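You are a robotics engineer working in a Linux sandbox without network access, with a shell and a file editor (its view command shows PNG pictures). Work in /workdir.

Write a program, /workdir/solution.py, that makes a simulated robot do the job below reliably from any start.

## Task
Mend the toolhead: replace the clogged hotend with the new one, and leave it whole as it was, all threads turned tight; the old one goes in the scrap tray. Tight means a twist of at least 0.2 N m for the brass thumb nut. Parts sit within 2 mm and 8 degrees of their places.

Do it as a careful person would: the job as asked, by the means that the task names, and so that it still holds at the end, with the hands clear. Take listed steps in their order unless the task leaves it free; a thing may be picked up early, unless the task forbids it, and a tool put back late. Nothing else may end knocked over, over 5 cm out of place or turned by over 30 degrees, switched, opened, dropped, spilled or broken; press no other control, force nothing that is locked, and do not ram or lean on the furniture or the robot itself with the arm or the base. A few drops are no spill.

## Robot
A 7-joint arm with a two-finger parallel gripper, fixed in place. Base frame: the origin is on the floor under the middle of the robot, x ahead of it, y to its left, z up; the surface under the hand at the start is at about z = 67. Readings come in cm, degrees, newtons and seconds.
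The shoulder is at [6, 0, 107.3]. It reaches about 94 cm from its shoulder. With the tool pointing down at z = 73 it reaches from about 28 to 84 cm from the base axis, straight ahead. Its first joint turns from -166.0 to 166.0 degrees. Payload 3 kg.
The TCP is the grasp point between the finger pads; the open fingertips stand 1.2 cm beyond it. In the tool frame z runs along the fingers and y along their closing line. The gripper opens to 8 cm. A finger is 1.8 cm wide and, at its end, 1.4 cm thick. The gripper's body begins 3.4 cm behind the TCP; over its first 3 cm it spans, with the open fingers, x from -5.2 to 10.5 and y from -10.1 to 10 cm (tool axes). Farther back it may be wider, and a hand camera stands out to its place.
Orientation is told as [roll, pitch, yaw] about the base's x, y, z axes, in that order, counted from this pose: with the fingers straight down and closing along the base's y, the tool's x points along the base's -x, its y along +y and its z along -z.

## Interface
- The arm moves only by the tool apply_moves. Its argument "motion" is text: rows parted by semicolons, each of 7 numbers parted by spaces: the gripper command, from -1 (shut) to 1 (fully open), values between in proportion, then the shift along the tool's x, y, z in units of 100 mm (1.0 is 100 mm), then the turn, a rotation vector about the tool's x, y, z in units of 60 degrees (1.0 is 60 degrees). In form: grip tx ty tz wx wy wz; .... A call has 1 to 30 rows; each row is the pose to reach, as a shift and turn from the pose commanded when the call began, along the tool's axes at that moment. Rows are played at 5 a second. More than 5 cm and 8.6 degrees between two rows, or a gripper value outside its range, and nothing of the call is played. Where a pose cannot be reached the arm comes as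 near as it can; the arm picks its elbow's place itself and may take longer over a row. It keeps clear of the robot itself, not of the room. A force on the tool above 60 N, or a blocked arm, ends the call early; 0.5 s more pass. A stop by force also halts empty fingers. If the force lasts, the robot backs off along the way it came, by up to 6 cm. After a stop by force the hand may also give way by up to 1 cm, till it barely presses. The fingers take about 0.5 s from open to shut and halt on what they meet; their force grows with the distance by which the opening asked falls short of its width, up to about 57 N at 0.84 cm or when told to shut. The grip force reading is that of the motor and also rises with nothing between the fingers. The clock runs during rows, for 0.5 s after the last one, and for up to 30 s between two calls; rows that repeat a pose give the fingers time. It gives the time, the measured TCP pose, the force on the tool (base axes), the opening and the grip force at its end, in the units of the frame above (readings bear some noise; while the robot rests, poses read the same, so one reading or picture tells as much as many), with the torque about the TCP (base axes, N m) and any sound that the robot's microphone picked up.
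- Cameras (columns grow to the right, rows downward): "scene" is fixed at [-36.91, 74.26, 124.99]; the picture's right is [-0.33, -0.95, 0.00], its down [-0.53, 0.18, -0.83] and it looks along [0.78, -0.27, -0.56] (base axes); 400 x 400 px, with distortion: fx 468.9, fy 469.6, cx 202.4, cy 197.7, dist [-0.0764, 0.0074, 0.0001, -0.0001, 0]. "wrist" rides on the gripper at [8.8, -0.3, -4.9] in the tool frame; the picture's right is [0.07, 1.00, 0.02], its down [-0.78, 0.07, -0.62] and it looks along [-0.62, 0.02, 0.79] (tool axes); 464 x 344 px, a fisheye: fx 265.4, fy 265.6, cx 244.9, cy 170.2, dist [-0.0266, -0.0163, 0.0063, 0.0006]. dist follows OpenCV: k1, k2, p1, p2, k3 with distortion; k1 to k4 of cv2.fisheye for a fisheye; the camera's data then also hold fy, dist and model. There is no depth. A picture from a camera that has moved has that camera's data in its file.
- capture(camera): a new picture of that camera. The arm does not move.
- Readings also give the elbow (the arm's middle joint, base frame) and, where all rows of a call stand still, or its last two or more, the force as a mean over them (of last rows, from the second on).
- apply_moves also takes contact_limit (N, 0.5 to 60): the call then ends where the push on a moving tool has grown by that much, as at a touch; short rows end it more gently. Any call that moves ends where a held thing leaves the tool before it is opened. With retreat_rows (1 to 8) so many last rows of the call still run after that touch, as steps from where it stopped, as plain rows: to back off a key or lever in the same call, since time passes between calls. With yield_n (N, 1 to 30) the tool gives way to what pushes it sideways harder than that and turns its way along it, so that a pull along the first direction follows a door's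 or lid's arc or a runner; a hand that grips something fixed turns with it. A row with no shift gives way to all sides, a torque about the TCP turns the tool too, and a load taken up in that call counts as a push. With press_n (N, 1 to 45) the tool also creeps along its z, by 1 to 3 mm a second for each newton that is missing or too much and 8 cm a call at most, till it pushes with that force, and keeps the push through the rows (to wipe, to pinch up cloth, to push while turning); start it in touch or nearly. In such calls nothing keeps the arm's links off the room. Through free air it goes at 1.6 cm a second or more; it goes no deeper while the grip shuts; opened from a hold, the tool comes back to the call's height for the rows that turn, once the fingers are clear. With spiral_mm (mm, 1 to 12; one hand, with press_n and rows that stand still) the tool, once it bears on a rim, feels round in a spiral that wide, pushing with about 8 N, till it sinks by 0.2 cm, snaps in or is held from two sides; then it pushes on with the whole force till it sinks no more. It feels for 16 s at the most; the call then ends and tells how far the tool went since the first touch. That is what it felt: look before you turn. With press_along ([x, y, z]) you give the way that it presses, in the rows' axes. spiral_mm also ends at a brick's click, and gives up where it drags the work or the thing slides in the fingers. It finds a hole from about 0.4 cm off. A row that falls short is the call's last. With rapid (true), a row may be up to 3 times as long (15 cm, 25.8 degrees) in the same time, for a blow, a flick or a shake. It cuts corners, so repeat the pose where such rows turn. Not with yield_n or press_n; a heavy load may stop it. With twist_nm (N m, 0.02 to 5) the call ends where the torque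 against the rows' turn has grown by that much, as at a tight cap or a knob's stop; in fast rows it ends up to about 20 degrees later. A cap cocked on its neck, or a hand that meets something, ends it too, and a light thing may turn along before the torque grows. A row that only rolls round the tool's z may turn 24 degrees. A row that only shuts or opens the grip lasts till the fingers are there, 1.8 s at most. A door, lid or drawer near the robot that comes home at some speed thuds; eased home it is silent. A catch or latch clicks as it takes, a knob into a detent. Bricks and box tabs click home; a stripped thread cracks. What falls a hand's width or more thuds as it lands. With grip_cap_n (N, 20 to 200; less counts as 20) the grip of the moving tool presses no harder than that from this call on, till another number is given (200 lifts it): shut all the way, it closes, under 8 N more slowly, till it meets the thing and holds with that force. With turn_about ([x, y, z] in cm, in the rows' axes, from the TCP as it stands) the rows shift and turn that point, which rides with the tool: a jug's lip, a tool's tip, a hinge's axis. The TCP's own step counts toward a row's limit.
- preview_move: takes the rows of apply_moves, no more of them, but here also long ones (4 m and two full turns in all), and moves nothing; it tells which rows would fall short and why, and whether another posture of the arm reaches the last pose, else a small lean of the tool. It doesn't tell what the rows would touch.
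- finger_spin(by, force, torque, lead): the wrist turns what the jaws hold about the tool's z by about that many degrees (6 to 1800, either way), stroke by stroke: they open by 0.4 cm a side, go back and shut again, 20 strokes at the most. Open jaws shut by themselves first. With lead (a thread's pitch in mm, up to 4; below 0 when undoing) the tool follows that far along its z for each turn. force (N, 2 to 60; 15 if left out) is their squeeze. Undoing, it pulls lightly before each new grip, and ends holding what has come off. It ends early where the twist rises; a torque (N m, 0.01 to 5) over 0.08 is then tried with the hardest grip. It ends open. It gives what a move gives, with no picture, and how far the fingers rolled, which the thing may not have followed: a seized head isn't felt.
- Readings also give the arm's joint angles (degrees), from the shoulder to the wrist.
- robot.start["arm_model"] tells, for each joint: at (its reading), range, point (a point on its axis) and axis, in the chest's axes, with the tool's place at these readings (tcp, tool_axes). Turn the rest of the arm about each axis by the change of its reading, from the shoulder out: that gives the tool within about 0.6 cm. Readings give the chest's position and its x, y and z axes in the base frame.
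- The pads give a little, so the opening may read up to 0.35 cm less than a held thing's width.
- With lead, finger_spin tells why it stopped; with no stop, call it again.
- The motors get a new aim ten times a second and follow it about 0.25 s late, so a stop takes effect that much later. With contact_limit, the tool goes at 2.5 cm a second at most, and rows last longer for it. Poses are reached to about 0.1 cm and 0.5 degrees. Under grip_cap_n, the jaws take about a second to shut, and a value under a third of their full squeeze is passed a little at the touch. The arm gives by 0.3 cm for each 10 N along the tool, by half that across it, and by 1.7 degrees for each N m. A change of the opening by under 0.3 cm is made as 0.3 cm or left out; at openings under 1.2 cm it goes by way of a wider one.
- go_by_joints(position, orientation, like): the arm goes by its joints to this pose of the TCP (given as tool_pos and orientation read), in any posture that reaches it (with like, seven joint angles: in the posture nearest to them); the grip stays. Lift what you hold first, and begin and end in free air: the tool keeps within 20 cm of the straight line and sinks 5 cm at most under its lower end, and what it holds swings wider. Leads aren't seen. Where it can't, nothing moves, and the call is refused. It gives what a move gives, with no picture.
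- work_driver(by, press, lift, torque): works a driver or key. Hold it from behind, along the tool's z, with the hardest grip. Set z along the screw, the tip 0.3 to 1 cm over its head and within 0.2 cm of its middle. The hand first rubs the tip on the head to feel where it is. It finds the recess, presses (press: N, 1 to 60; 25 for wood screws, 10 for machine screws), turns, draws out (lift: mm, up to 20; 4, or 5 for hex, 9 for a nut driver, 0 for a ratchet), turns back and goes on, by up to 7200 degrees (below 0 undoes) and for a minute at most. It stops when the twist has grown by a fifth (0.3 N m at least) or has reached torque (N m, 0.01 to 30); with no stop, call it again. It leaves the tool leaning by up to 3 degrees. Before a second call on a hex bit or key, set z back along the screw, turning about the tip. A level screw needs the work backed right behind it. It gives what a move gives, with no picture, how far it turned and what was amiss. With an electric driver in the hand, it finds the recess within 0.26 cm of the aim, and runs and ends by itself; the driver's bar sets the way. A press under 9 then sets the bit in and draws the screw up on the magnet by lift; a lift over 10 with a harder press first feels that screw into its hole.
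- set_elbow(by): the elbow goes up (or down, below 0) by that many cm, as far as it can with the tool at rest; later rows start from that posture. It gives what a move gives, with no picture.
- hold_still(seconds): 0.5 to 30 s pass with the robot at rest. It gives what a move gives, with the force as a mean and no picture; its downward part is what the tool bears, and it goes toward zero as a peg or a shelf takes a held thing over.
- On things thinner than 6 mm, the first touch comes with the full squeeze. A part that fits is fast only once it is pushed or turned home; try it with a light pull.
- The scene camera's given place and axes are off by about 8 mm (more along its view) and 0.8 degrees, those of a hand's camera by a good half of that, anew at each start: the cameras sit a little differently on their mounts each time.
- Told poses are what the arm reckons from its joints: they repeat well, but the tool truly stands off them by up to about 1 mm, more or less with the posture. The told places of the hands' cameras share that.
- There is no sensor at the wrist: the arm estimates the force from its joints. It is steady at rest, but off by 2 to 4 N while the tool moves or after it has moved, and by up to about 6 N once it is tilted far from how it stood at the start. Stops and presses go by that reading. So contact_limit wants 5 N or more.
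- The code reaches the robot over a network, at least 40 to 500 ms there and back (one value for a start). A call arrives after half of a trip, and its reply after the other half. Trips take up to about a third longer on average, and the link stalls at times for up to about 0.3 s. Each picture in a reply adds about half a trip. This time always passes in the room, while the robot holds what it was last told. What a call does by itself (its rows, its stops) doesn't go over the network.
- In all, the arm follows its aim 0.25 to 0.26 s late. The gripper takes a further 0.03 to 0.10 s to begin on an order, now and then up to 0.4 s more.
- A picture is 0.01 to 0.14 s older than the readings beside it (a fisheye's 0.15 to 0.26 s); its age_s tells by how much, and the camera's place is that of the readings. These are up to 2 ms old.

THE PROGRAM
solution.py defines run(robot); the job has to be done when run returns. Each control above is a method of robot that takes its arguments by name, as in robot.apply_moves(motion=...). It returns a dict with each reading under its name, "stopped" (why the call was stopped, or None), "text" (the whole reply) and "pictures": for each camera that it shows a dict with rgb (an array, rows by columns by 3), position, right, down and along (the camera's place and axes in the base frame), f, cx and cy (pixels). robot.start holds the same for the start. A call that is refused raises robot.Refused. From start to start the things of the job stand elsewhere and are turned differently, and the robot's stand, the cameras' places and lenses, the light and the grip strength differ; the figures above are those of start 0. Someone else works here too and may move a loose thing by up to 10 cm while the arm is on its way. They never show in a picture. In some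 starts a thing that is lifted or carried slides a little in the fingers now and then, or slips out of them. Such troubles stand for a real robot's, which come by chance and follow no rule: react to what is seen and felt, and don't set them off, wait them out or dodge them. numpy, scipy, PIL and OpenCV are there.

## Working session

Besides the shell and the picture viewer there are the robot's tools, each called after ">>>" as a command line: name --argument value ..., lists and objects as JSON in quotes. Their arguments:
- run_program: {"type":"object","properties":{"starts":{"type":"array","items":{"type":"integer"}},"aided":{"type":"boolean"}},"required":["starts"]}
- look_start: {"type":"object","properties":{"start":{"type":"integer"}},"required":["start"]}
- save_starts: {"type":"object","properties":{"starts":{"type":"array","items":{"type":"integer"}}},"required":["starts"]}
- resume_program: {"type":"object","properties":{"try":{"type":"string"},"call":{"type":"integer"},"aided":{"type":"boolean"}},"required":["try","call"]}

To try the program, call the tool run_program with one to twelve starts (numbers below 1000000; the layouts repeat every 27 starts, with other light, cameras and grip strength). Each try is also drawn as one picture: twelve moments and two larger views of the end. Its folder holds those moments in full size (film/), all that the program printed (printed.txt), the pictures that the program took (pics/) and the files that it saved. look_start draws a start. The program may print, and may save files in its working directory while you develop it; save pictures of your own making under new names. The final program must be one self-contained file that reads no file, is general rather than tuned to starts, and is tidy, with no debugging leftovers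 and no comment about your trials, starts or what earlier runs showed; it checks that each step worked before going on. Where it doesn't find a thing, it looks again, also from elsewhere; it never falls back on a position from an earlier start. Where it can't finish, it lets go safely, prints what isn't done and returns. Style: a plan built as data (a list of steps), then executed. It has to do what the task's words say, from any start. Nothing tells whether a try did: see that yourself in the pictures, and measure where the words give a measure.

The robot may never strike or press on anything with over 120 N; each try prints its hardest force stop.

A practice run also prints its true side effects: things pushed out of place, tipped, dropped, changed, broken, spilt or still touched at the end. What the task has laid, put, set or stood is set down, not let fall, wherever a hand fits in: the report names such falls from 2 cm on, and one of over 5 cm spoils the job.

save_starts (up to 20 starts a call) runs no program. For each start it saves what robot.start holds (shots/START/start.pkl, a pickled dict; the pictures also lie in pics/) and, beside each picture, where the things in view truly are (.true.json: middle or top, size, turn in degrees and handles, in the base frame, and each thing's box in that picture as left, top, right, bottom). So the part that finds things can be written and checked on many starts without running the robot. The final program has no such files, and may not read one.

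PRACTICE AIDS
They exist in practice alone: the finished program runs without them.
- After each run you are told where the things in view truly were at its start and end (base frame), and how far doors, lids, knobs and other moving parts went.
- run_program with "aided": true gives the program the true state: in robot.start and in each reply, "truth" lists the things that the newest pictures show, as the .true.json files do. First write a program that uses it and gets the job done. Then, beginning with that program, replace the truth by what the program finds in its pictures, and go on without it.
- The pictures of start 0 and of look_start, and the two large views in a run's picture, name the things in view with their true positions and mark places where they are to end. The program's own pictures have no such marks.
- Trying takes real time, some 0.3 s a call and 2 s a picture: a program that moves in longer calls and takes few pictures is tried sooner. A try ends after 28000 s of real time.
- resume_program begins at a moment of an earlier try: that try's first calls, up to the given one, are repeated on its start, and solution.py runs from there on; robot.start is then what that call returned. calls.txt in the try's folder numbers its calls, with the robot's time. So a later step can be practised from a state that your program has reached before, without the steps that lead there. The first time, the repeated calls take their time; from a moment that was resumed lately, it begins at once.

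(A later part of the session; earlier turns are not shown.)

```bash
cd /workdir && wc -l src/* dev/* && cat dev/build.sh && cat dev/tail.py
```

```text
   57 src/10_geometry.py
  172 src/20_shapes.py
  134 src/30_camera.py
   93 src/40_finding.py
   89 src/45_parts.py
  178 src/47_scene.py
  154 src/50_arm.py
  233 src/60_handler.py
  249 src/70_job.py
   46 src/80_plan.py
   48 dev/base.py
    5 dev/build.sh
   14 dev/cam.py
   28 dev/dims.py
   81 dev/exp_shroud.py
    1 dev/lg.sh
   16 dev/mont.py
   23 dev/rect.py
   77 dev/shape.py
   16 dev/t1.py
   11 dev/t2.py
   16 dev/t3.py
   21 dev/t4.py
   20 dev/t5.py
   48 dev/tail.py
   24 dev/v.py
   46 dev/v0.py
 1900 total
#!/bin/bash
# build.sh [final] | build.sh dev [extra.py]
cd /workdir
if [ "$1" = final ]; then cat src/*.py | grep -v '#dev$' > solution.py; else cat src/*.py dev/tail.py $2 > solution.py; fi
python -m py_compile solution.py && wc -l solution.py


# ======================= development only =======================
import pickle, time as _time, traceback, builtins
np.set_printoptions(linewidth=250, precision=2, suppress=True)
DEV = dict(t=0, truth={}, shots=[], job=None, n=0)
_LOG = open('log.txt', 'w')
def log(*a):
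    f = lambda x: f'{x:.2f}' if isinstance(x, (float, np.floating)) else str(x).replace('\n', '')
    _LOG.write(f"{DEV['t']:6.1f} " + ' '.join(f(x) for x in a) + '\n'); _LOG.flush()
def print(*a): log('PRINT', *a); builtins.print(*a)
def keep(pic, arm):
    p = dict(pic); j = DEV['job']; sc = j.scene
    p.update(tag=str(DEV['t']), truth=DEV['all'], p=arm.pose[:3, 3], R=arm.pose[:3, :3], w=arm.reading['grip_width'], eye=arm.eye)
    if sc: p.update(head=sc.head, size=sc.size, tones=sc.palette.tones.copy(), poses={k: v.pose for k, v in sc.parts.items()}, held=j.held and j.held.name, grip=j.grip,
                    tray=sc.parts['scrap tray'].solids if 'scrap tray' in sc.parts else None)
    DEV['shots'].append(p); log('shot', len(DEV['shots']) - 1)
_N = {'shroud': ('fan shroud', .75), 'right nut': ('brass thumb nut', .915), 'left nut': ('brass thumb nut', .915), 'new hotend': ('new hotend', 0), 'clogged hotend': ('clogged hotend', 0), 'scrap tray': ('scrap tray', 1.3)}
def truth(part):
    name, z = _N[part.name]; sc = DEV['job'].scene; c = apply(part.pose, [0, 0, z * part.size]); H = inv(sc.head)
    ts = [t for t in DEV['all'] or [] if t['name'] == name and 'centre' in t]
    tilt = angle_between(part.pose[:3, 2], UP)
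    if not ts: return log('  est', part.name, apply(H, c), 'yaw', heading((H @ part.pose)[:, 0]), 'tilt', tilt)
    t = min(ts, key=lambda t: norm(c - t['centre']))
    log('  est', part.name, apply(H, c), 'true', apply(H, t['centre']), 'err', H[:3, :3] @ (c - t['centre']), 'dyaw', wrap(heading(part.pose[:, 0]) - t['yaw'] - 90), 'tilt', tilt, t['foot_top_z'])
def nutz(): return [(t['foot_top_z'][0], t['yaw']) for t in DEV['all'] or [] if t['name'] == 'brass thumb nut']
class Spy:
    def __init__(s, r): s.r = r; s.start = r.start; s.Refused = r.Refused; DEV['all'] = r.start.get('truth')
    def __getattr__(s, name):
        def call(**kw):
            try: l = getattr(s.r, name)(**kw)
            except s.Refused as e: log('REFUSED', name, e, kw); raise
            DEV['all'] = l.get('truth'); DEV['n'] += 1
            if 'tool_pos' in l:
                DEV['t'] = l['time_s']; j = DEV['job']
                t = [x for x in l['text'].split('\n') if not x.startswith(('chest', 'elbow', 'joint', 'time_s', 'tool_pos', 'orientation', 'wrist_force', 'torque', 'grip_width', 'grasp_force', 'mean'))]
                T = (inv(j.scene.head) if j.scene else np.eye(4)) @ tool_pose(l); y, tl = yaw_and_tilt(T)
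                log('    .', DEV['n'], name[:5], T[:3, 3], f'{wrap(y):.1f}', tl[:2].round(1), 'F', l['wrist_force'], 'T', l['torque'][2], 'w', l['grip_width'], l['grasp_force'], np.round(l['joint angles']).astype(int), l['stopped'] or '', ' / '.join(t)[:200])
            return l
        return call
_run = run
def run(robot):
    c0 = _time.process_time()
    try: _run(Spy(robot))
    except Exception: log(traceback.format_exc().replace('\n', ' | ')); raise
    finally:
        log('cpu', _time.process_time() - c0); pickle.dump(DEV['shots'], open('shots.pkl', 'wb')); sc = DEV['job'].scene
        if sc: np.savez_compressed('map.npz', bare=sc.bare, clutter=sc.clutter, heights=sc.heights())
```

```bash
cd /workdir && cat src/10_geometry.py src/20_shapes.py src/30_camera.py
```

```text
import itertools

import cv2
import numpy as np
from scipy import ndimage
from scipy.spatial.transform import Rotation


# ---------------------------------------------------------------- geometry (cm, degrees)

def shift(x=0.0, y=0.0, z=0.0):
    pose = np.eye(4)
    pose[:3, 3] = x, y, z
    return pose


def turn(x=0.0, y=0.0, z=0.0):
    """The rotation by a rotation vector, as a pose."""
    pose = np.eye(4)
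    pose[:3, :3] = cv2.Rodrigues(np.radians([x, y, z], dtype=float))[0]
    return pose


def grow(scale):
    return np.diag([scale, scale, scale, 1.0])


def apply(pose, points):
    return np.asarray(points, float) @ pose[:3, :3].T + pose[:3, 3]


def unit(vectors):
    return vectors / (np.linalg.norm(vectors, axis=-1, keepdims=True) + 1e-12)


def wrap(angle):
    return (angle + 180.0) % 360.0 - 180.0


def heading(vector):
    return np.degrees(np.arctan2(vector[1], vector[0]))


def angle_between(a, b):
    return np.degrees(np.arccos(np.clip(unit(a) @ unit(b), -1, 1)))


inv = np.linalg.inv
norm = np.linalg.norm
UP = np.array([0.0, 0.0, 1.0])
DOWN = np.diag([-1.0, 1.0, -1.0, 1.0])  # the tool's axes with the fingers straight down


def tool_pose(reading):
    pose = shift(*reading["tool_pos"])
    pose[:3, :3] = Rotation.from_euler("xyz", reading["orientation"], degrees=True).as_matrix()
    return pose @ DOWN


# ---------------------------------------------------------------- what things look like

def tone(rgb):
    """Colours as (brightness, red against green, yellow against blue) on a log scale, where
    a colour cast is a mere offset."""
    mix = np.array([[0.2, 0.2, 0.2], [0.707, -0.707, 0.0], [0.408, 0.408, -0.816]], np.float32)
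    return np.log(np.maximum(np.asarray(rgb, np.float32), 0) + 10) @ mix.T


# The usual tone of each paint, counted from white.
PAINTS = {
    "bench": (-0.15, 0.07, 0.22), "paper": (-0.22, 0.03, 0.06), "white": (0.0, 0.0, 0.0),
    "grey": (-0.2, -0.01, -0.04), "green": (-0.15, -0.07, 0.06), "slate": (-0.57, -0.01, 0.0),
    "steel": (-0.31, 0.02, 0.02), "orange": (-0.43, 0.37, 0.64), "black": (-0.8, 0.0, -0.04),
    "brass": (-0.45, 0.17, 0.9), "knurl": (-0.73, 0.41, 1.2), "hole": (-1.2, 0.25, 0.65),
    "blue": (-0.4, -0.34, -0.63), "burnt": (-0.78, 0.11, 0.15), "red": (-0.55, 0.64, 0.47),
    "hand": (-0.22, 0.03, 0.06),
}
TONES = np.array(list(PAINTS.values()), np.float32)
PAINT = {name: index for index, name in enumerate(PAINTS)}


def box(paint, x, y, z):
    return paint, (x, y, z), (0, 0, 0)


def post(paint, x, y, radius, z):
    return paint, ((x - radius, x + radius), (y - radius, y + radius), z), (1, 1, 0)


def rod(paint, x, radius):
    return paint, (x, (-radius, radius), (-radius, radius)), (0, 1, 1)


class Shape:
    """A thing made of painted boxes and cylinders."""

    def __init__(self, solids, scale=1.0):
        paints, spans, rounds = zip(*solids)
        spans = scale * np.array(spans, float)
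        self.paint = np.array([PAINT[paint] for paint in paints])
        self.middle, self.half = spans.mean(2), np.ptp(spans, axis=2) / 2
        self.round = np.array(rounds, bool)
        self.radius = norm(np.abs(spans).max(2), axis=1).max()
        self.skin = self.outline(np.full(3, 50.0), 0.4)[0]

    def cast(self, pose, origin, rays):
        """How far each ray goes till it meets the shape, and the paint that it meets."""
        back = inv(pose)
        origin, rays = apply(back, origin), rays @ back[:3, :3].T
        near = norm(np.cross(unit(rays), origin), axis=1) < self.radius
        start = (origin - self.middle) / self.half
        way = rays[near, None] / self.half + 1e-12
        a = (way ** 2 * self.round).sum(2) + 1e-12
        b = (way * start * self.round).sum(2)
        root = b * b - a * ((start ** 2 * self.round).sum(1) - 1)
        chord = np.sqrt(np.maximum(root, 0))
        enter = np.maximum((-start / way - 1 / np.abs(way)).max(2), (-b - chord) / a)
        leave = np.minimum((-start / way + 1 / np.abs(way)).min(2), (-b + chord) / a)
        hits = np.where((root > 0) & (enter < leave) & (enter > 0), enter, np.inf)
        depth, paint = np.full(len(rays), np.inf), np.zeros(len(rays), int)
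        depth[near], paint[near] = hits.min(1), self.paint[hits.argmin(1)]
        return depth, paint

    def outline(self, eye, spacing):
        """Points, with their directions, on the edges and on the contours as seen from eye."""
        points, along, axes = [], [], np.eye(3)
        for middle, half, curved in zip(self.middle, self.half, self.round):
            if curved.any():
                (u, v), (axis,) = axes[curved], axes[~curved]
                count = int(2 * np.pi * (half @ u) / spacing) + 6
                angles = np.linspace(0, 2 * np.pi, count, endpoint=False)[:, None]
                for end in (-1, 1) if half @ axis > 0.02 else (0,):
                    points.append(middle + half * (np.cos(angles) * u + np.sin(angles) * v + end * axis))
                    along.append(np.cos(angles) * v - np.sin(angles) * u)
                seen = (eye - middle) / half
                graze = np.arccos(1 / max(np.hypot(seen @ u, seen @ v), 1.0))
                sides = np.arctan2(seen @ v, seen @ u) + np.array([-graze, graze])
                lines = [(np.cos(side) * u + np.sin(side) * v, axis) for side in sides]
            else:
                lines = [(a * axes[i - 1] + b * axes[i - 2], axes[i])
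                         for i in range(3) for a in (-1, 1) for b in (-1, 1)]
            for corner, axis in lines:
                count = int(2 * (half @ axis) / spacing)
                places = (2 * np.arange(count)[:, None] + 1) / max(count, 1) - 1
                points.append(middle + half * (corner + places * axis))
                along.append(np.tile(axis, (count, 1)))
        return np.vstack(points), np.vstack(along)


def cast(bodies, origin, rays):
    """The depth and the paint of the nearest of these bodies, (shape, pose), along each ray."""
    depth, paint = np.full(len(rays), np.inf), np.full(len(rays), PAINT["bench"])
    for shape, pose in bodies:
        reach, hit = shape.cast(pose, origin, rays)
        paint = np.where(reach < depth, hit, paint)
        depth = np.minimum(depth, reach)
    return depth, paint


# The toolhead's design, for a shroud 12 cm long; its true size is measured. The x axis runs along
# the hotend away from the nozzle, y along the shroud, and z up from the bench.
SIDES = (-1, 1)
STUD_Y, STUD_TOP, POST_TOP, HOTEND_Z = 4.85, 4.87, 3.67, 2.42
PLATE_TOP, FAN_TOP, NUT_TOP = 0.41, 1.5, 1.83
MOUNT = [
    box("grey", (-5.48, 5.52), (-7.68, 7.68), (0, 0.8)),
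    box("white", (-5.33, -4.15), (-4.36, 4.36), (0.5, 0.82)),
    box("green", (-3.48, 3.85), (-6.05, 6.05), (1.31, 1.33)),
    *(post("green", 0, side * STUD_Y, 0.86, (1.33, POST_TOP)) for side in SIDES),
    *(post("steel", 0, side * STUD_Y, 0.28, (POST_TOP, STUD_TOP)) for side in SIDES),
    *(box("slate", (-2.7, -1.65), (side * 1.15, side * 1.66), (1.33, 2.5)) for side in SIDES),
    *(box("slate", (2.0, 2.47), (side * 0.63, side * 1.75), (1.33, 3.16)) for side in SIDES),
]
SHROUD = [
    box("orange", (-2.13, 2.13), (-6.0, 6.0), (0, PLATE_TOP)),
    box("black", (-1.88, 1.88), (-1.88, 1.88), (PLATE_TOP, FAN_TOP)),
    post("white", 0, 0, 0.63, (FAN_TOP, FAN_TOP + 0.02)),
    *(post("white", 1.59 * a, 1.59 * b, 0.19, (FAN_TOP, FAN_TOP + 0.02)) for a in SIDES for b in SIDES),
    *(post("hole", 0, side * STUD_Y, 0.33, (PLATE_TOP, PLATE_TOP + 0.01)) for side in SIDES),
]
NUT = [
    post("knurl", 0, 0, 1.18, (0.79, NUT_TOP)),
    post("knurl", 0, 0, 0.7, (0, 0.79)),
    post("brass", 0, 0, 1.18, (NUT_TOP, NUT_TOP + 0.01)),
    post("hole", 0, 0, 0.3, (NUT_TOP, NUT_TOP + 0.02)),
    post("brass", 0, 0, 1.17, (0.78, 0.79)),
    post("brass", 0, 0, 0.69, (-0.01, 0)),
    post("hole", 0, 0, 0.3, (-0.02, 0)),
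]


def hotend(block, body, nozzle):
    return [
        box(block, (-2.69, -1.6), (-1.04, 1.04), (-1.04, 1.04)),
        rod(nozzle, (-3.2, -2.69), 0.25),
        rod(body, (-1.38, 1.3), 1.05),
        rod(body, (-1.6, 2.56), 0.6),
        rod(body, (1.65, 1.97), 0.75),
        rod(body, (2.56, 2.95), 0.75),
        rod("black", (2.95, 3.2), 0.33),
    ]


def tray(length, width, height):
    x, y, wall = length / 2, width / 2, 0.35
    return [
        box("red", (-x, x), (-y, y), (0, 0.4)),
        *(box("red", (side * x, side * (x - wall)), (-y, y), (0, height)) for side in SIDES),
        *(box("red", (-x, x), (side * y, side * (y - wall)), (0, height)) for side in SIDES),
    ]


# The hand in the tool's frame; a finger is counted from its pad.
TIP = 1.25
FINGER = Shape([
    box("hand", (-0.95, 0.95), (0.0, 1.45), (-1.1, TIP)),
    box("hand", (-0.95, 0.95), (0.7, 2.2), (-2.2, -0.9)),
    box("hand", (-0.95, 0.95), (1.3, 3.2), (-3.4, -1.9)),
])
PALM = Shape([
    box("hand", (-2.6, 2.6), (-10.1, 10.1), (-6.4, -3.4)),
    box("hand", (-5.2, 0.0), (-5.0, 5.0), (-6.4, -4.6)),
])
CAMERA = Shape([box("hand", (2.6, 10.5), (-3.0, 3.0), (-6.4, -4.4))])


def hand(tool, opening):
    """The fingers and the palm as bodies."""
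    return [(FINGER, tool @ turn(z=side) @ shift(y=opening / 2)) for side in (0, 180)] + [(PALM, tool)]


# ---------------------------------------------------------------- pictures

LENS_EDGE = 1.0  # the fisheye shows nothing farther than this from its axis (radians)


class View:
    """A picture with its lens, the camera's told pose and the hand as it stood."""

    def __init__(self, picture, hand=(), eye=np.eye(4)):
        self.rgb = np.asarray(picture["rgb"], np.float32)
        self.focal = np.array([picture["f"], picture.get("fy", picture["f"])])
        self.centre = np.array([picture["cx"], picture["cy"]])
        self.bend = np.r_[picture["dist"][3::-1], 1.0]
        axes = np.array([picture["right"], picture["down"], picture["along"]]).T
        self.told = shift(*picture["position"])
        self.told[:3, :3] = Rotation.from_matrix(axes).as_matrix()
        self.hand = list(hand)
        self.eye = eye

    @property
    def pose(self):
        return self.told @ self.eye

    def project(self, points):
        local = apply(inv(self.pose), points)
        across = norm(local[..., :2], axis=-1, keepdims=True) + 1e-9
        angle = np.minimum(np.arctan2(across, local[..., 2:]), 1.5)
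        bent = angle * np.polyval(self.bend, angle ** 2)
        return local[..., :2] / across * bent * self.focal + self.centre

    def rays(self, pixels):
        flat = (np.asarray(pixels, float) - self.centre) / self.focal
        bent = angle = norm(flat, axis=-1, keepdims=True) + 1e-9
        for _ in range(6):
            angle = bent / np.polyval(self.bend, np.minimum(angle, 1.5) ** 2)
        return np.concatenate([flat / bent * np.sin(angle), np.cos(angle)], -1) @ self.pose[:3, :3].T

    def on_level(self, pixels, z):
        """Where the rays through these pixels meet the level z."""
        origin, rays = self.pose[:3, 3], self.rays(pixels)
        return origin + rays * (z - origin[2]) / np.minimum(rays[..., 2:], -0.05)

    def covers(self, pixels, margin=3):
        size = np.array(self.rgb.shape[1::-1])
        framed = np.all((pixels >= margin) & (pixels <= size - 1 - margin), -1)
        return framed & (norm((pixels - self.centre) / self.focal, axis=-1) < LENS_EDGE)

    def grid(self, step):
        """Every so-manieth pixel of the picture."""
        rows, columns = np.mgrid[0:self.rgb.shape[0]:step, 0:self.rgb.shape[1]:step]
        pixels = np.column_stack([columns.ravel(), rows.ravel()])
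        return pixels[self.covers(pixels)]

    def colours(self, pixels):
        flat = np.asarray(pixels, np.float32).reshape(-1, 2)
        grid = np.resize(flat, (len(flat) // 1024 + 1, 1024, 2))
        found = cv2.remap(self.rgb, grid, None, cv2.INTER_CUBIC, borderMode=cv2.BORDER_REPLICATE)
        return found.reshape(-1, 3)[:len(flat)].reshape(*np.shape(pixels)[:-1], 3)

    def paints(self, bodies, pixels):
        """The depth and the paint that these bodies and the hand would show at the pixels."""
        return cast([*bodies, *self.hand], self.pose[:3, 3], self.rays(pixels))

    def edges(self, body, bodies, reach, spacing):
        """The body's visible edge points, each with the normal and place of the picture's edge
        that matches it within reach (pixels), and how clear that edge is (0 to 1)."""
        shape, pose = body
        origin = self.pose[:3, 3]
        local_eye = apply(inv(pose), origin)
        points, along = shape.outline(local_eye, spacing * norm(local_eye) / self.focal[0])
        pixels = self.project(apply(pose, points))
        keep = self.covers(pixels)
        points, along, pixels = points[keep], along[keep], pixels[keep]
        tangent = unit(self.project(apply(pose, points + 0.01 * along)) - pixels)
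        normal = tangent[:, ::-1] * [1, -1]
        depth, paint = self.paints(bodies, np.vstack([pixels, pixels - normal, pixels + normal]))
        _, before, after = paint.reshape(3, -1)
        contrast = TONES[after] - TONES[before]
        keep = ((depth[:len(points)] > norm(apply(pose, points) - origin, axis=1) - 0.08)
                & (before != PAINT["hand"]) & (after != PAINT["hand"]) & (before != after))
        points, pixels, tangent, normal, contrast = (
            a[keep] for a in (points, pixels, tangent, normal, contrast))

        steps = np.arange(-reach - 2, reach + 2.1, 0.5)
        line = pixels[:, None] + steps[:, None] * normal[:, None]
        profile = sum(self.colours(line + side * tangent[:, None]) for side in (-1, 0, 1)) / 3
        toned = tone(profile)
        change = toned[:, 7:-1] - toned[:, 1:-7]
        size = norm(contrast, axis=1)[:, None]
        rise = np.einsum("nkc,nc->nk", change, contrast) / size
        rise = np.maximum(rise, 0) ** 3 / ((change ** 2).sum(-1) + 1e-6) / size
        best = np.argmax(rise * np.exp(-0.7 * (steps[4:-4] / reach) ** 2), 1)
        rows = np.arange(len(best))[:, None]
        clear = np.clip(2.5 * rise[rows[:, 0], best], 0, 1)

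        near = profile[rows, best[:, None] + np.arange(9)]
        slope = np.einsum("nkc,nc->nk", np.diff(near, axis=1), near[:, 7] - near[:, 1])
        slope = np.maximum(slope - 0.3 * slope.max(1, keepdims=True, initial=0), 0) + 1e-6
        offset = steps[best + 4] + slope @ np.arange(-1.75, 2, 0.5) / slope.sum(1)
        return points, normal, pixels + offset[:, None] * normal, clear


def fit(views, build, spread, reaches=(6, 4, 2, 2), others=(), spacing=3.0):
    """Moves modelled bodies until their edges lie on those in the views.

    build(x) gives the bodies, as (shape, pose), for the parameters x; these start at zero and
    are expected within spread. Returns x and the share of the outlines that the views confirm."""
    spread = np.asarray(spread, float)
    x, confirmed = np.zeros(len(spread)), 0.0
    for reach in reaches:
        bodies = build(x)
        matches = [(view, i, *view.edges(body, [*bodies, *others], reach, spacing))
                   for view in views for i, body in enumerate(bodies)]
        clear = np.concatenate([match[-1] for match in matches])
        if len(clear) < 12:
            return x, 0.0

        def misses(x):
            bodies = build(x)
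            return np.concatenate([
                ((view.project(apply(bodies[i][1], points)) - seen) * normal).sum(1)
                for view, i, points, normal, seen, _ in matches])

        miss = misses(x)
        slopes = np.array([(misses(x + nudge) - miss) / 0.01 for nudge in np.diag(0.01 * spread)]).T
        step = np.zeros(len(x))
        for width in np.geomspace(reach, 0.2 * reach, 8):
            weighted = slopes.T * (0.3 * clear ** 2 / (1 + ((miss + slopes @ step) / width) ** 2) ** 2)
            step = np.linalg.solve(weighted @ slopes + np.eye(len(x)), -weighted @ miss - x / spread)
        x = x + step * spread
        confirmed = float(np.mean(clear * (np.abs(misses(x)) < 1.0)))
    return x, confirmed
```

```bash
cd /workdir && cat src/40_finding.py src/45_parts.py src/47_scene.py
```

```text
# ---------------------------------------------------------------- finding things

class Palette:
    """How the paints look in this light."""

    scatter = np.float32(np.abs(TONES) * [0, 0.15, 0.17] + [0.2, 0.025, 0.045])

    def __init__(self, view):
        pixels = view.grid(3)
        fingers = pixels[view.paints([], pixels)[1] == PAINT["hand"]]
        self.tones = TONES + np.median(tone(view.colours(fingers)), 0) - TONES[PAINT["hand"]]

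    def learn(self, views, bodies):
        """Takes the tones from views of bodies whose poses are known."""
        paints = np.concatenate([view.paints(bodies, view.grid(4))[1] for view in views])
        tones = np.vstack([tone(view.colours(view.grid(4))) for view in views])
        for name in ("bench", "white", "grey", "green", "orange", "brass", "knurl"):
            self.tones[PAINT[name]] = np.median(tones[paints == PAINT[name]], 0)

    def unlike(self, tones, paints):
        """How unlike the tones are to the paints, as a negative log likelihood."""
        scatter = self.scatter[paints]
        distance = (((tones - self.tones[paints]) / scatter) ** 2).sum(-1)
        return 2.5 * np.log1p(distance / 3) + np.log(scatter.prod(-1))

    def shows(self, rgb, names):
        """Where the colours are more like one of the named paints than like any other."""
        tones = tone(rgb)
        costs = [self.unlike(tones, paint) for paint in range(len(TONES))]
        return np.isin(np.argmin(costs, 0), [PAINT[name] for name in names])

    def blobs(self, view, names):
        """The pixels of each patch of the named paints, largest first."""
        labels, _ = ndimage.label(ndimage.binary_opening(self.shows(view.rgb, names), np.ones((3, 3))))
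        patches = [np.column_stack(where[::-1])
                   for where in ndimage.value_indices(labels, ignore_value=0).values()]
        return sorted((patch for patch in patches if len(patch) >= 20 and view.covers(patch.mean(0))),
                      key=len, reverse=True)

    def support(self, view, shape, poses, scene):
        """For each pose, how much better the shape explains the colours there than the scene
        does without it, as a mean over its pixels."""
        place = poses[0][:3, 3]
        radius = 2 * shape.radius * view.focal[0] / norm(place - view.pose[:3, 3])
        pixels = view.grid(max(1, int(radius / 22)))
        pixels = pixels[norm(pixels - view.project(place), axis=1) < radius]
        tones, rays = tone(view.colours(pixels)), view.rays(pixels)
        behind, paints = view.paints(scene, pixels)
        without, gains = self.unlike(tones, paints), []
        for pose in poses:
            depth, paints = shape.cast(pose, view.pose[:3, 3], rays)
            seen = depth < behind
            gain = np.clip(without[seen] - self.unlike(tones[seen], paints[seen]), -3, 3)
            gains.append(gain.sum() / (seen.sum() + 10))
        return np.array(gains)


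UNIT_SHAPES = [Shape(MOUNT), Shape(SHROUD), Shape(NUT), Shape(NUT)]


def assembly(pose, slack=(0.1, 0.1)):
    """The bodies of the whole toolhead; slack is how far each nut stands above its seat."""
    nuts = [shift(0, side * STUD_Y, POST_TOP + PLATE_TOP + gap) for side, gap in zip(SIDES, slack)]
    return [(shape, pose @ seat) for shape, seat in zip(UNIT_SHAPES, [shift(), shift(z=POST_TOP), *nuts])]


def spot_toolhead(view, palette):
    """The toolhead's pose in one view, taken to be of the design's size, or None. It is known by
    two brass nuts with orange between them, and from its drawings by the bench around it."""
    best, most = None, 0.5
    camera = view.pose[:3, 3]
    nuts = [view.on_level(patch.mean(0), camera[2] - 1) - camera
            for patch in palette.blobs(view, ["brass"])[:25]]
    plate = [(x, y, POST_TOP + PLATE_TOP) for x in (-1.7, -1, 1, 1.7) for y in (-3.3, -2.6, 2.6, 3.3)]
    around = [(x, y, 0) for x in (-8, 8) for y in range(-9, 10, 2)]
    for first, second in itertools.permutations(nuts, 2):
        middle, drop = (first + second) / 2, 2 * STUD_Y / (norm(second - first) + 1e-6)
        start = (shift(*camera + middle * drop) @ turn(z=heading(second - first) - 90)
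                 @ shift(z=-POST_TOP - PLATE_TOP - NUT_TOP))
        orange, paper = (palette.shows(view.colours(view.project(apply(start, points))), names).mean()
                         for points, names in ((plate, ["orange", "knurl"]), (around, ["paper"])))
        if not 12 < drop < 65 or orange < 0.4 or paper > 0.6:
            continue

        def build(x):
            return assembly(shift(*middle * x[0]) @ start @ shift(x[1], x[2]) @ turn(z=x[3]))

        x, confirmed = fit([view], build, [3, 1, 1, 5], (5, 3, 2, 2))
        if confirmed > most:
            best, most = build(x)[0][1], confirmed
    return best


# ---------------------------------------------------------------- the loose things

class Part:
    """A loose thing, and where it was last seen. Each kind tells how it is found and held."""

    solids = []             # its design
    marks = []              # the paints by which it is spotted,
    mark = (0, 0, 0)        # their middle
    area = (0, 0)           # and the least and most that can be seen of them (square cm)
    rests = [turn()]        # the ways in which it can lie
    yaws = range(0, 360, 15)
    holds = []              # (point between the pads, width there, fingertips' reach past it)
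    spins, rolls, leans = (0, 180), (0,), (0,)  # how the hand may stand to it; 0 is square
    entry = 0.0             # how deep it enters its seat
    nudges = [(0, 0), (0, 0), (0.06, 0), (-0.06, 0), (0, 0.06), (0, -0.06), (0.12, 0), (-0.12, 0)]

    def __init__(self, name, size, seat=None, parking=(-12, -6)):
        self.name, self.size, self.seat, self.parking = name, size, seat, parking
        self.shape = Shape(self.solids, size)
        self.pose = None

    def righted(self, pose):
        """Of the poses (in the toolhead's frame) that look alike, the one nearest to how the part is used."""
        return pose

    def gripped(self, grip):
        """Likewise for a pose in the tool's frame."""
        return grip

    def grips(self):
        """The ways to hold it: (drawback, its pose in the tool's frame, its width there)."""
        for (index, (point, width, reach)), spin, roll, lean in itertools.product(
                enumerate(self.holds), self.spins, self.rolls, self.leans):
            tool = (shift(*self.size * np.array(point)) @ turn(x=roll) @ turn(z=spin) @ DOWN
                    @ turn(y=lean) @ shift(z=self.size * reach - TIP))
            yield 25 * index + abs(roll) + abs(lean), inv(tool), self.size * width

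    def is_square(self, grip):
        """Whether it can be fitted from this pose in the tool's frame."""
        point = apply(grip, self.size * np.array(self.holds[0][0]))
        return (abs(grip[1, 2]) < 0.1 and abs(grip[0, 2]) < 0.2 and grip[2, 2] < 0 and grip[0, 0] < -0.9
                and abs(point[0]) < 0.5 and TIP - 1.2 < point[2] < TIP)


class Nut(Part):
    solids, marks, mark, area = NUT, ["brass", "knurl"], (0, 0, 1.2), (1.2, 9)
    rests = [turn(), turn(y=60), turn(y=90), turn(y=180)]
    holds = [((0, 0, 1.31), 2.3, 0.5)]
    spins, leans = range(0, 360, 30), range(-180, 180, 10)

    def righted(self, pose):
        return pose @ turn(z=heading(pose[2]))

    def gripped(self, grip):
        return grip @ turn(z=heading(grip[1]) - 90)


class Shroud(Part):
    solids, marks, mark, area = SHROUD, ["orange"], (0, 3.9, PLATE_TOP), (4, 45)
    holds = [((0, 0, 1.0), 3.76, 0.35)]
    spins = (0, 90, 180, 270)
    entry = STUD_TOP - POST_TOP

    def righted(self, pose):
        return pose if pose[0, 0] > 0 else pose @ turn(z=180)


class Hotend(Part):
    solids, marks, mark, area = hotend("blue", "steel", "brass"), ["blue"], (-2.15, 0, 0), (0.8, 9)
    holds = [((0, 0, 0), 2.05, 0.7), ((-0.7, 0, 0), 2.05, 0.7), ((0.7, 0, 0), 2.05, 0.7)]
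    rolls, leans = (0, -10, 10, -18, 18, -30, 30, -45, 45), (0, -12, 12, -24, 24, -36, 36, 46)
    entry = 1.5

    def righted(self, pose):
        return max((pose @ turn(x=roll) for roll in range(0, 360, 90)), key=lambda same: same[2, 2])


class CloggedHotend(Hotend):
    solids, marks, mark, area = hotend("burnt", "burnt", "burnt"), ["burnt", "hole"], (-0.4, 0, 0), (3, 40)


class Tray(Part):
    marks, mark, area, yaws = ["red"], (0, 0, 1.3), (35, 200), range(0, 180, 10)

    def __init__(self, name, measures):
        self.solids = tray(*measures)
        super().__init__(name, 1.0)


# ---------------------------------------------------------------- the workplace

CELL, MAP_REACH = 0.25, 42.0


class Scene:
    """What is known of the workplace. Its maps lie in the toolhead's frame."""

    def __init__(self, head, size, palette):
        self.head, self.size, self.palette = head, size, palette
        self.mount = Shape(MOUNT, size)
        cradle = shift(z=size * HOTEND_Z)
        nuts = [Nut(name, size, shift(0, size * side * STUD_Y, size * (POST_TOP + PLATE_TOP)), (-9, 9 * side))
                for name, side in zip(("right nut", "left nut"), SIDES)]
        mounted = [*nuts, Shroud("shroud", size, shift(z=size * POST_TOP), (-10, 0)),
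                   CloggedHotend("clogged hotend", size, cradle)]
        for part in mounted:
            part.pose = head @ part.seat
        self.parts = {part.name: part for part in [*mounted, Hotend("new hotend", size, cradle)]}
        x, y = np.mgrid[-MAP_REACH:MAP_REACH:CELL, -MAP_REACH:MAP_REACH:CELL]
        self.cells = np.stack([x, y, 0 * x], -1)
        self.bare = np.zeros(x.shape, bool)  # where the bench has been seen free of other things
        self.clutter = np.zeros(x.shape)     # how high the other things may stand

    @property
    def bench(self):
        return self.head[2, 3]

    def bodies(self, but=None):
        return [(self.mount, self.head)] + [(part.shape, part.pose) for part in self.parts.values()
                                            if part is not but and part.pose is not None]

    def read(self, chart, points):
        """A map's values under the points."""
        cells = np.rint((apply(inv(self.head), points)[..., :2] + MAP_REACH) / CELL).astype(int)
        return chart[tuple(np.moveaxis(np.clip(cells, 0, len(chart) - 1), -1, 0))]

    def heights(self, but=None, margin=0.0):
        """A map of how high things stand above the bench, each widened by the margin."""
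        sky = self.head[:3, 3] + 2000 * UP
        rays = apply(self.head, self.cells.reshape(-1, 3)) - sky
        known = 2000 * (1 - cast(self.bodies(but), sky, rays)[0]).reshape(self.bare.shape)
        return ndimage.maximum_filter(np.maximum(known, self.clutter), 2 * round(margin / CELL) + 1)

    def sink(self, heights, points):
        """How deep the deepest of the points lies under a map of heights."""
        return (self.read(heights, points) + self.bench - points[..., 2]).max(-1)

    def map_bench(self, views):
        """Maps the bare bench, low clutter, and the leaflets that slope up behind the toolhead."""
        seen, bare, shaded, paper = np.zeros((4, *self.bare.shape), bool)
        for view in views:
            pixels = view.project(apply(self.head, self.cells))
            shown = view.covers(pixels)
            shown[shown] = np.isinf(view.paints(self.bodies(), pixels[shown])[0])
            seen |= shown
            for chart, paints in ((bare, ["bench"]), (shaded, ["burnt", "brass"]), (paper, ["paper", "white"])):
                chart[shown] |= self.palette.shows(view.colours(pixels[shown]), paints)
        low = ndimage.binary_opening(seen & ~bare & ~shaded, np.ones((5, 5)))
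        self.clutter[:] = 0
        low &= ~ndimage.binary_propagation(low & (self.heights(margin=1.0) > 0), mask=low)
        sheet = ndimage.binary_opening(paper & ~bare & (self.cells[..., 0] > 8), np.ones((4, 10)))
        slope = 1.5 * CELL * np.cumsum(np.maximum.accumulate(sheet, 0), 0)
        self.clutter = np.maximum(0.8 * low, np.minimum(ndimage.grey_closing(slope, (1, 40)), 30))
        self.bare = ndimage.binary_closing(bare, np.ones((5, 5)))

    def free_place(self, part):
        """The free place on the bench that is nearest to where the part is best kept, or None."""
        room = CELL * ndimage.distance_transform_edt(self.bare & (self.heights(but=part) <= 0))
        places = self.cells[::4, ::4].reshape(-1, 3)
        places = places[np.argsort(norm(places[:, :2] - part.parking, axis=1))[:900]]
        free = self.read(room, apply(self.head, places[:, None] + part.shape.skin[::3])).min(1) > 2.6
        return self.head @ shift(*places[free][0]) if free.any() else None

    def refine(self, part, views, start, play=(0.3, 4.0), reaches=(8, 5, 3, 2)):
        """The part's pose near start (play: cm, degrees), and how sure it is; sure is above 1."""
        scene = self.bodies(but=part)

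        def build(x):
            return [(part.shape, shift(*x[:3]) @ start @ turn(*x[3:]))]

        x, confirmed = fit(views, build, np.repeat(play, 3), reaches, scene, spacing=2.0)
        pose = build(x)[0][1]
        support = self.palette.support(views[-1], part.shape, [pose], scene)[0]
        log("refine", part.name, len(views), x, confirmed, support)  #dev
        return pose, min(confirmed / 0.25, support / 0.5)

    def confirm(self, part, views):
        """Whether the part is still about where it was; its pose is brought up to date."""
        pose, sure = self.refine(part, views, part.pose)
        if sure > 1:
            part.pose = pose
        return sure > 1

    def guesses(self, part, view):
        """Likely poses of the part, from the patches of its colour in a view."""
        scene, camera = self.bodies(but=part), view.pose[:3, 3]
        mark, scored = part.size * np.array(part.mark), []
        for patch in self.palette.blobs(view, part.marks)[:12]:
            ray = view.rays(patch.mean(0))
            place = view.on_level(patch.mean(0), self.bench + 1)
            area = len(patch) * (norm(place - camera) / view.focal[0]) ** 2
            if not part.area[0] < area < part.area[1] or self.read(self.clutter, place) > 2:
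                continue
            if norm(place - self.head[:3, 3]) > MAP_REACH:
                continue
            ground = max(self.bench, camera[2] + ray[2] * cast(scene, camera, ray[None])[0][0])
            poses = []
            for floor, rest in itertools.product({self.bench, ground}, part.rests):
                lying = rest @ shift(*-mark)
                place = view.on_level(patch.mean(0), floor - apply(lying, part.shape.skin)[:, 2].min())
                poses += [shift(*place) @ turn(z=yaw) @ lying for yaw in part.yaws]
            scored += zip(self.palette.support(view, part.shape, poses, scene), poses)
        return [pose for score, pose in sorted(scored, key=lambda pair: -pair[0])[:4] if score > 0]

    def locate(self, part, views):
        """Whether the part is found in the last view; the earlier ones help to place it."""
        found = [self.refine(part, views, guess, (0.5, 12.0), (10, 7, 5, 3, 2))
                 for guess in self.guesses(part, views[-1])]
        if part.pose is not None:
            pose, sure = self.refine(part, views, part.pose)
            if sure > max([1] + [0.85 * other for _, other in found]):
                part.pose = pose
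                return True
        pose, sure = max(found, key=lambda pair: pair[1], default=(None, 0))
        if sure > 1:
            part.pose = self.head @ part.righted(inv(self.head) @ pose)
        return sure > 1

    def in_hand(self, part, view, tool, grip):
        """The held part's pose in the tool's frame, near grip, or None if it isn't made out."""
        scene = self.bodies(but=part)
        slides = [shift(x, 0, z) @ turn(y=pitch) @ grip for x in np.linspace(-1, 1, 9)
                  for z in np.linspace(-0.75, 0.75, 7) for pitch in (-20, 0, 20)]
        gains = self.palette.support(view, part.shape, [tool @ slide for slide in [grip] + slides], scene)
        found = []
        for start, favour in ((grip, 1.15), (slides[np.argmax(gains[1:])], 1.0)):
            def build(x):
                return [(part.shape, tool @ shift(*x[:3]) @ turn(*x[3:]) @ start)]

            x, confirmed = fit([view], build, [0.15, 0.04, 0.1, 1, 3, 1], (10, 6, 4, 2, 2), scene, 1.5)
            log("in_hand", part.name, x, confirmed, gains[0], gains.max())  #dev
            found.append((favour * confirmed, inv(tool) @ build(x)[0][1]))
        confirmed, grip = max(found, key=lambda pair: pair[0])
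        return grip if confirmed > 0.3 else None

    def measure_tray(self, view):
        """Whether the view shows the scrap tray, a red box of some 10 cm; it is added to the parts."""
        for patch in self.palette.blobs(view, ["red"])[:4]:
            rim = view.on_level(patch, self.bench + 2.6)
            middle, sides, yaw = cv2.minAreaRect(np.float32(rim[:, :2]))
            if not (7 < min(sides) and max(sides) < 18):
                continue
            start = shift(*middle, self.bench) @ turn(z=yaw)
            shape = Shape(tray(*sides, 2.6))

            def build(x):
                return [(shape, start @ shift(x[0], x[1]) @ turn(z=x[2]) @ np.diag([*1 + x[3:], 1]))]

            x, confirmed = fit([view], build, [1, 1, 5, 0.1, 0.1, 0.05], (8, 5, 3, 2), self.bodies())
            log("tray", sides, x, confirmed)  #dev
            if confirmed > 0.6:
                part = Tray("scrap tray", np.array([*sides, 2.6]) * (1 + x[3:]))
                part.pose = start @ shift(x[0], x[1]) @ turn(z=x[2])
                self.parts[part.name] = part
                return True
        return False

    def head_in(self, view):
        """The toolhead's pose as this view has it, which cancels the arm's error in this posture."""
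        def build(x):
            return [(self.mount, self.head @ shift(*x[:3]) @ turn(*x[3:]))]

        x, confirmed = fit([view], build, [0.1] * 3 + [0.15] * 3, (6, 4, 2, 2), self.bodies()[1:], 2.0)
        log("head_in", x, confirmed)  #dev
        return build(x)[0][1] if confirmed > 0.3 else self.head
```

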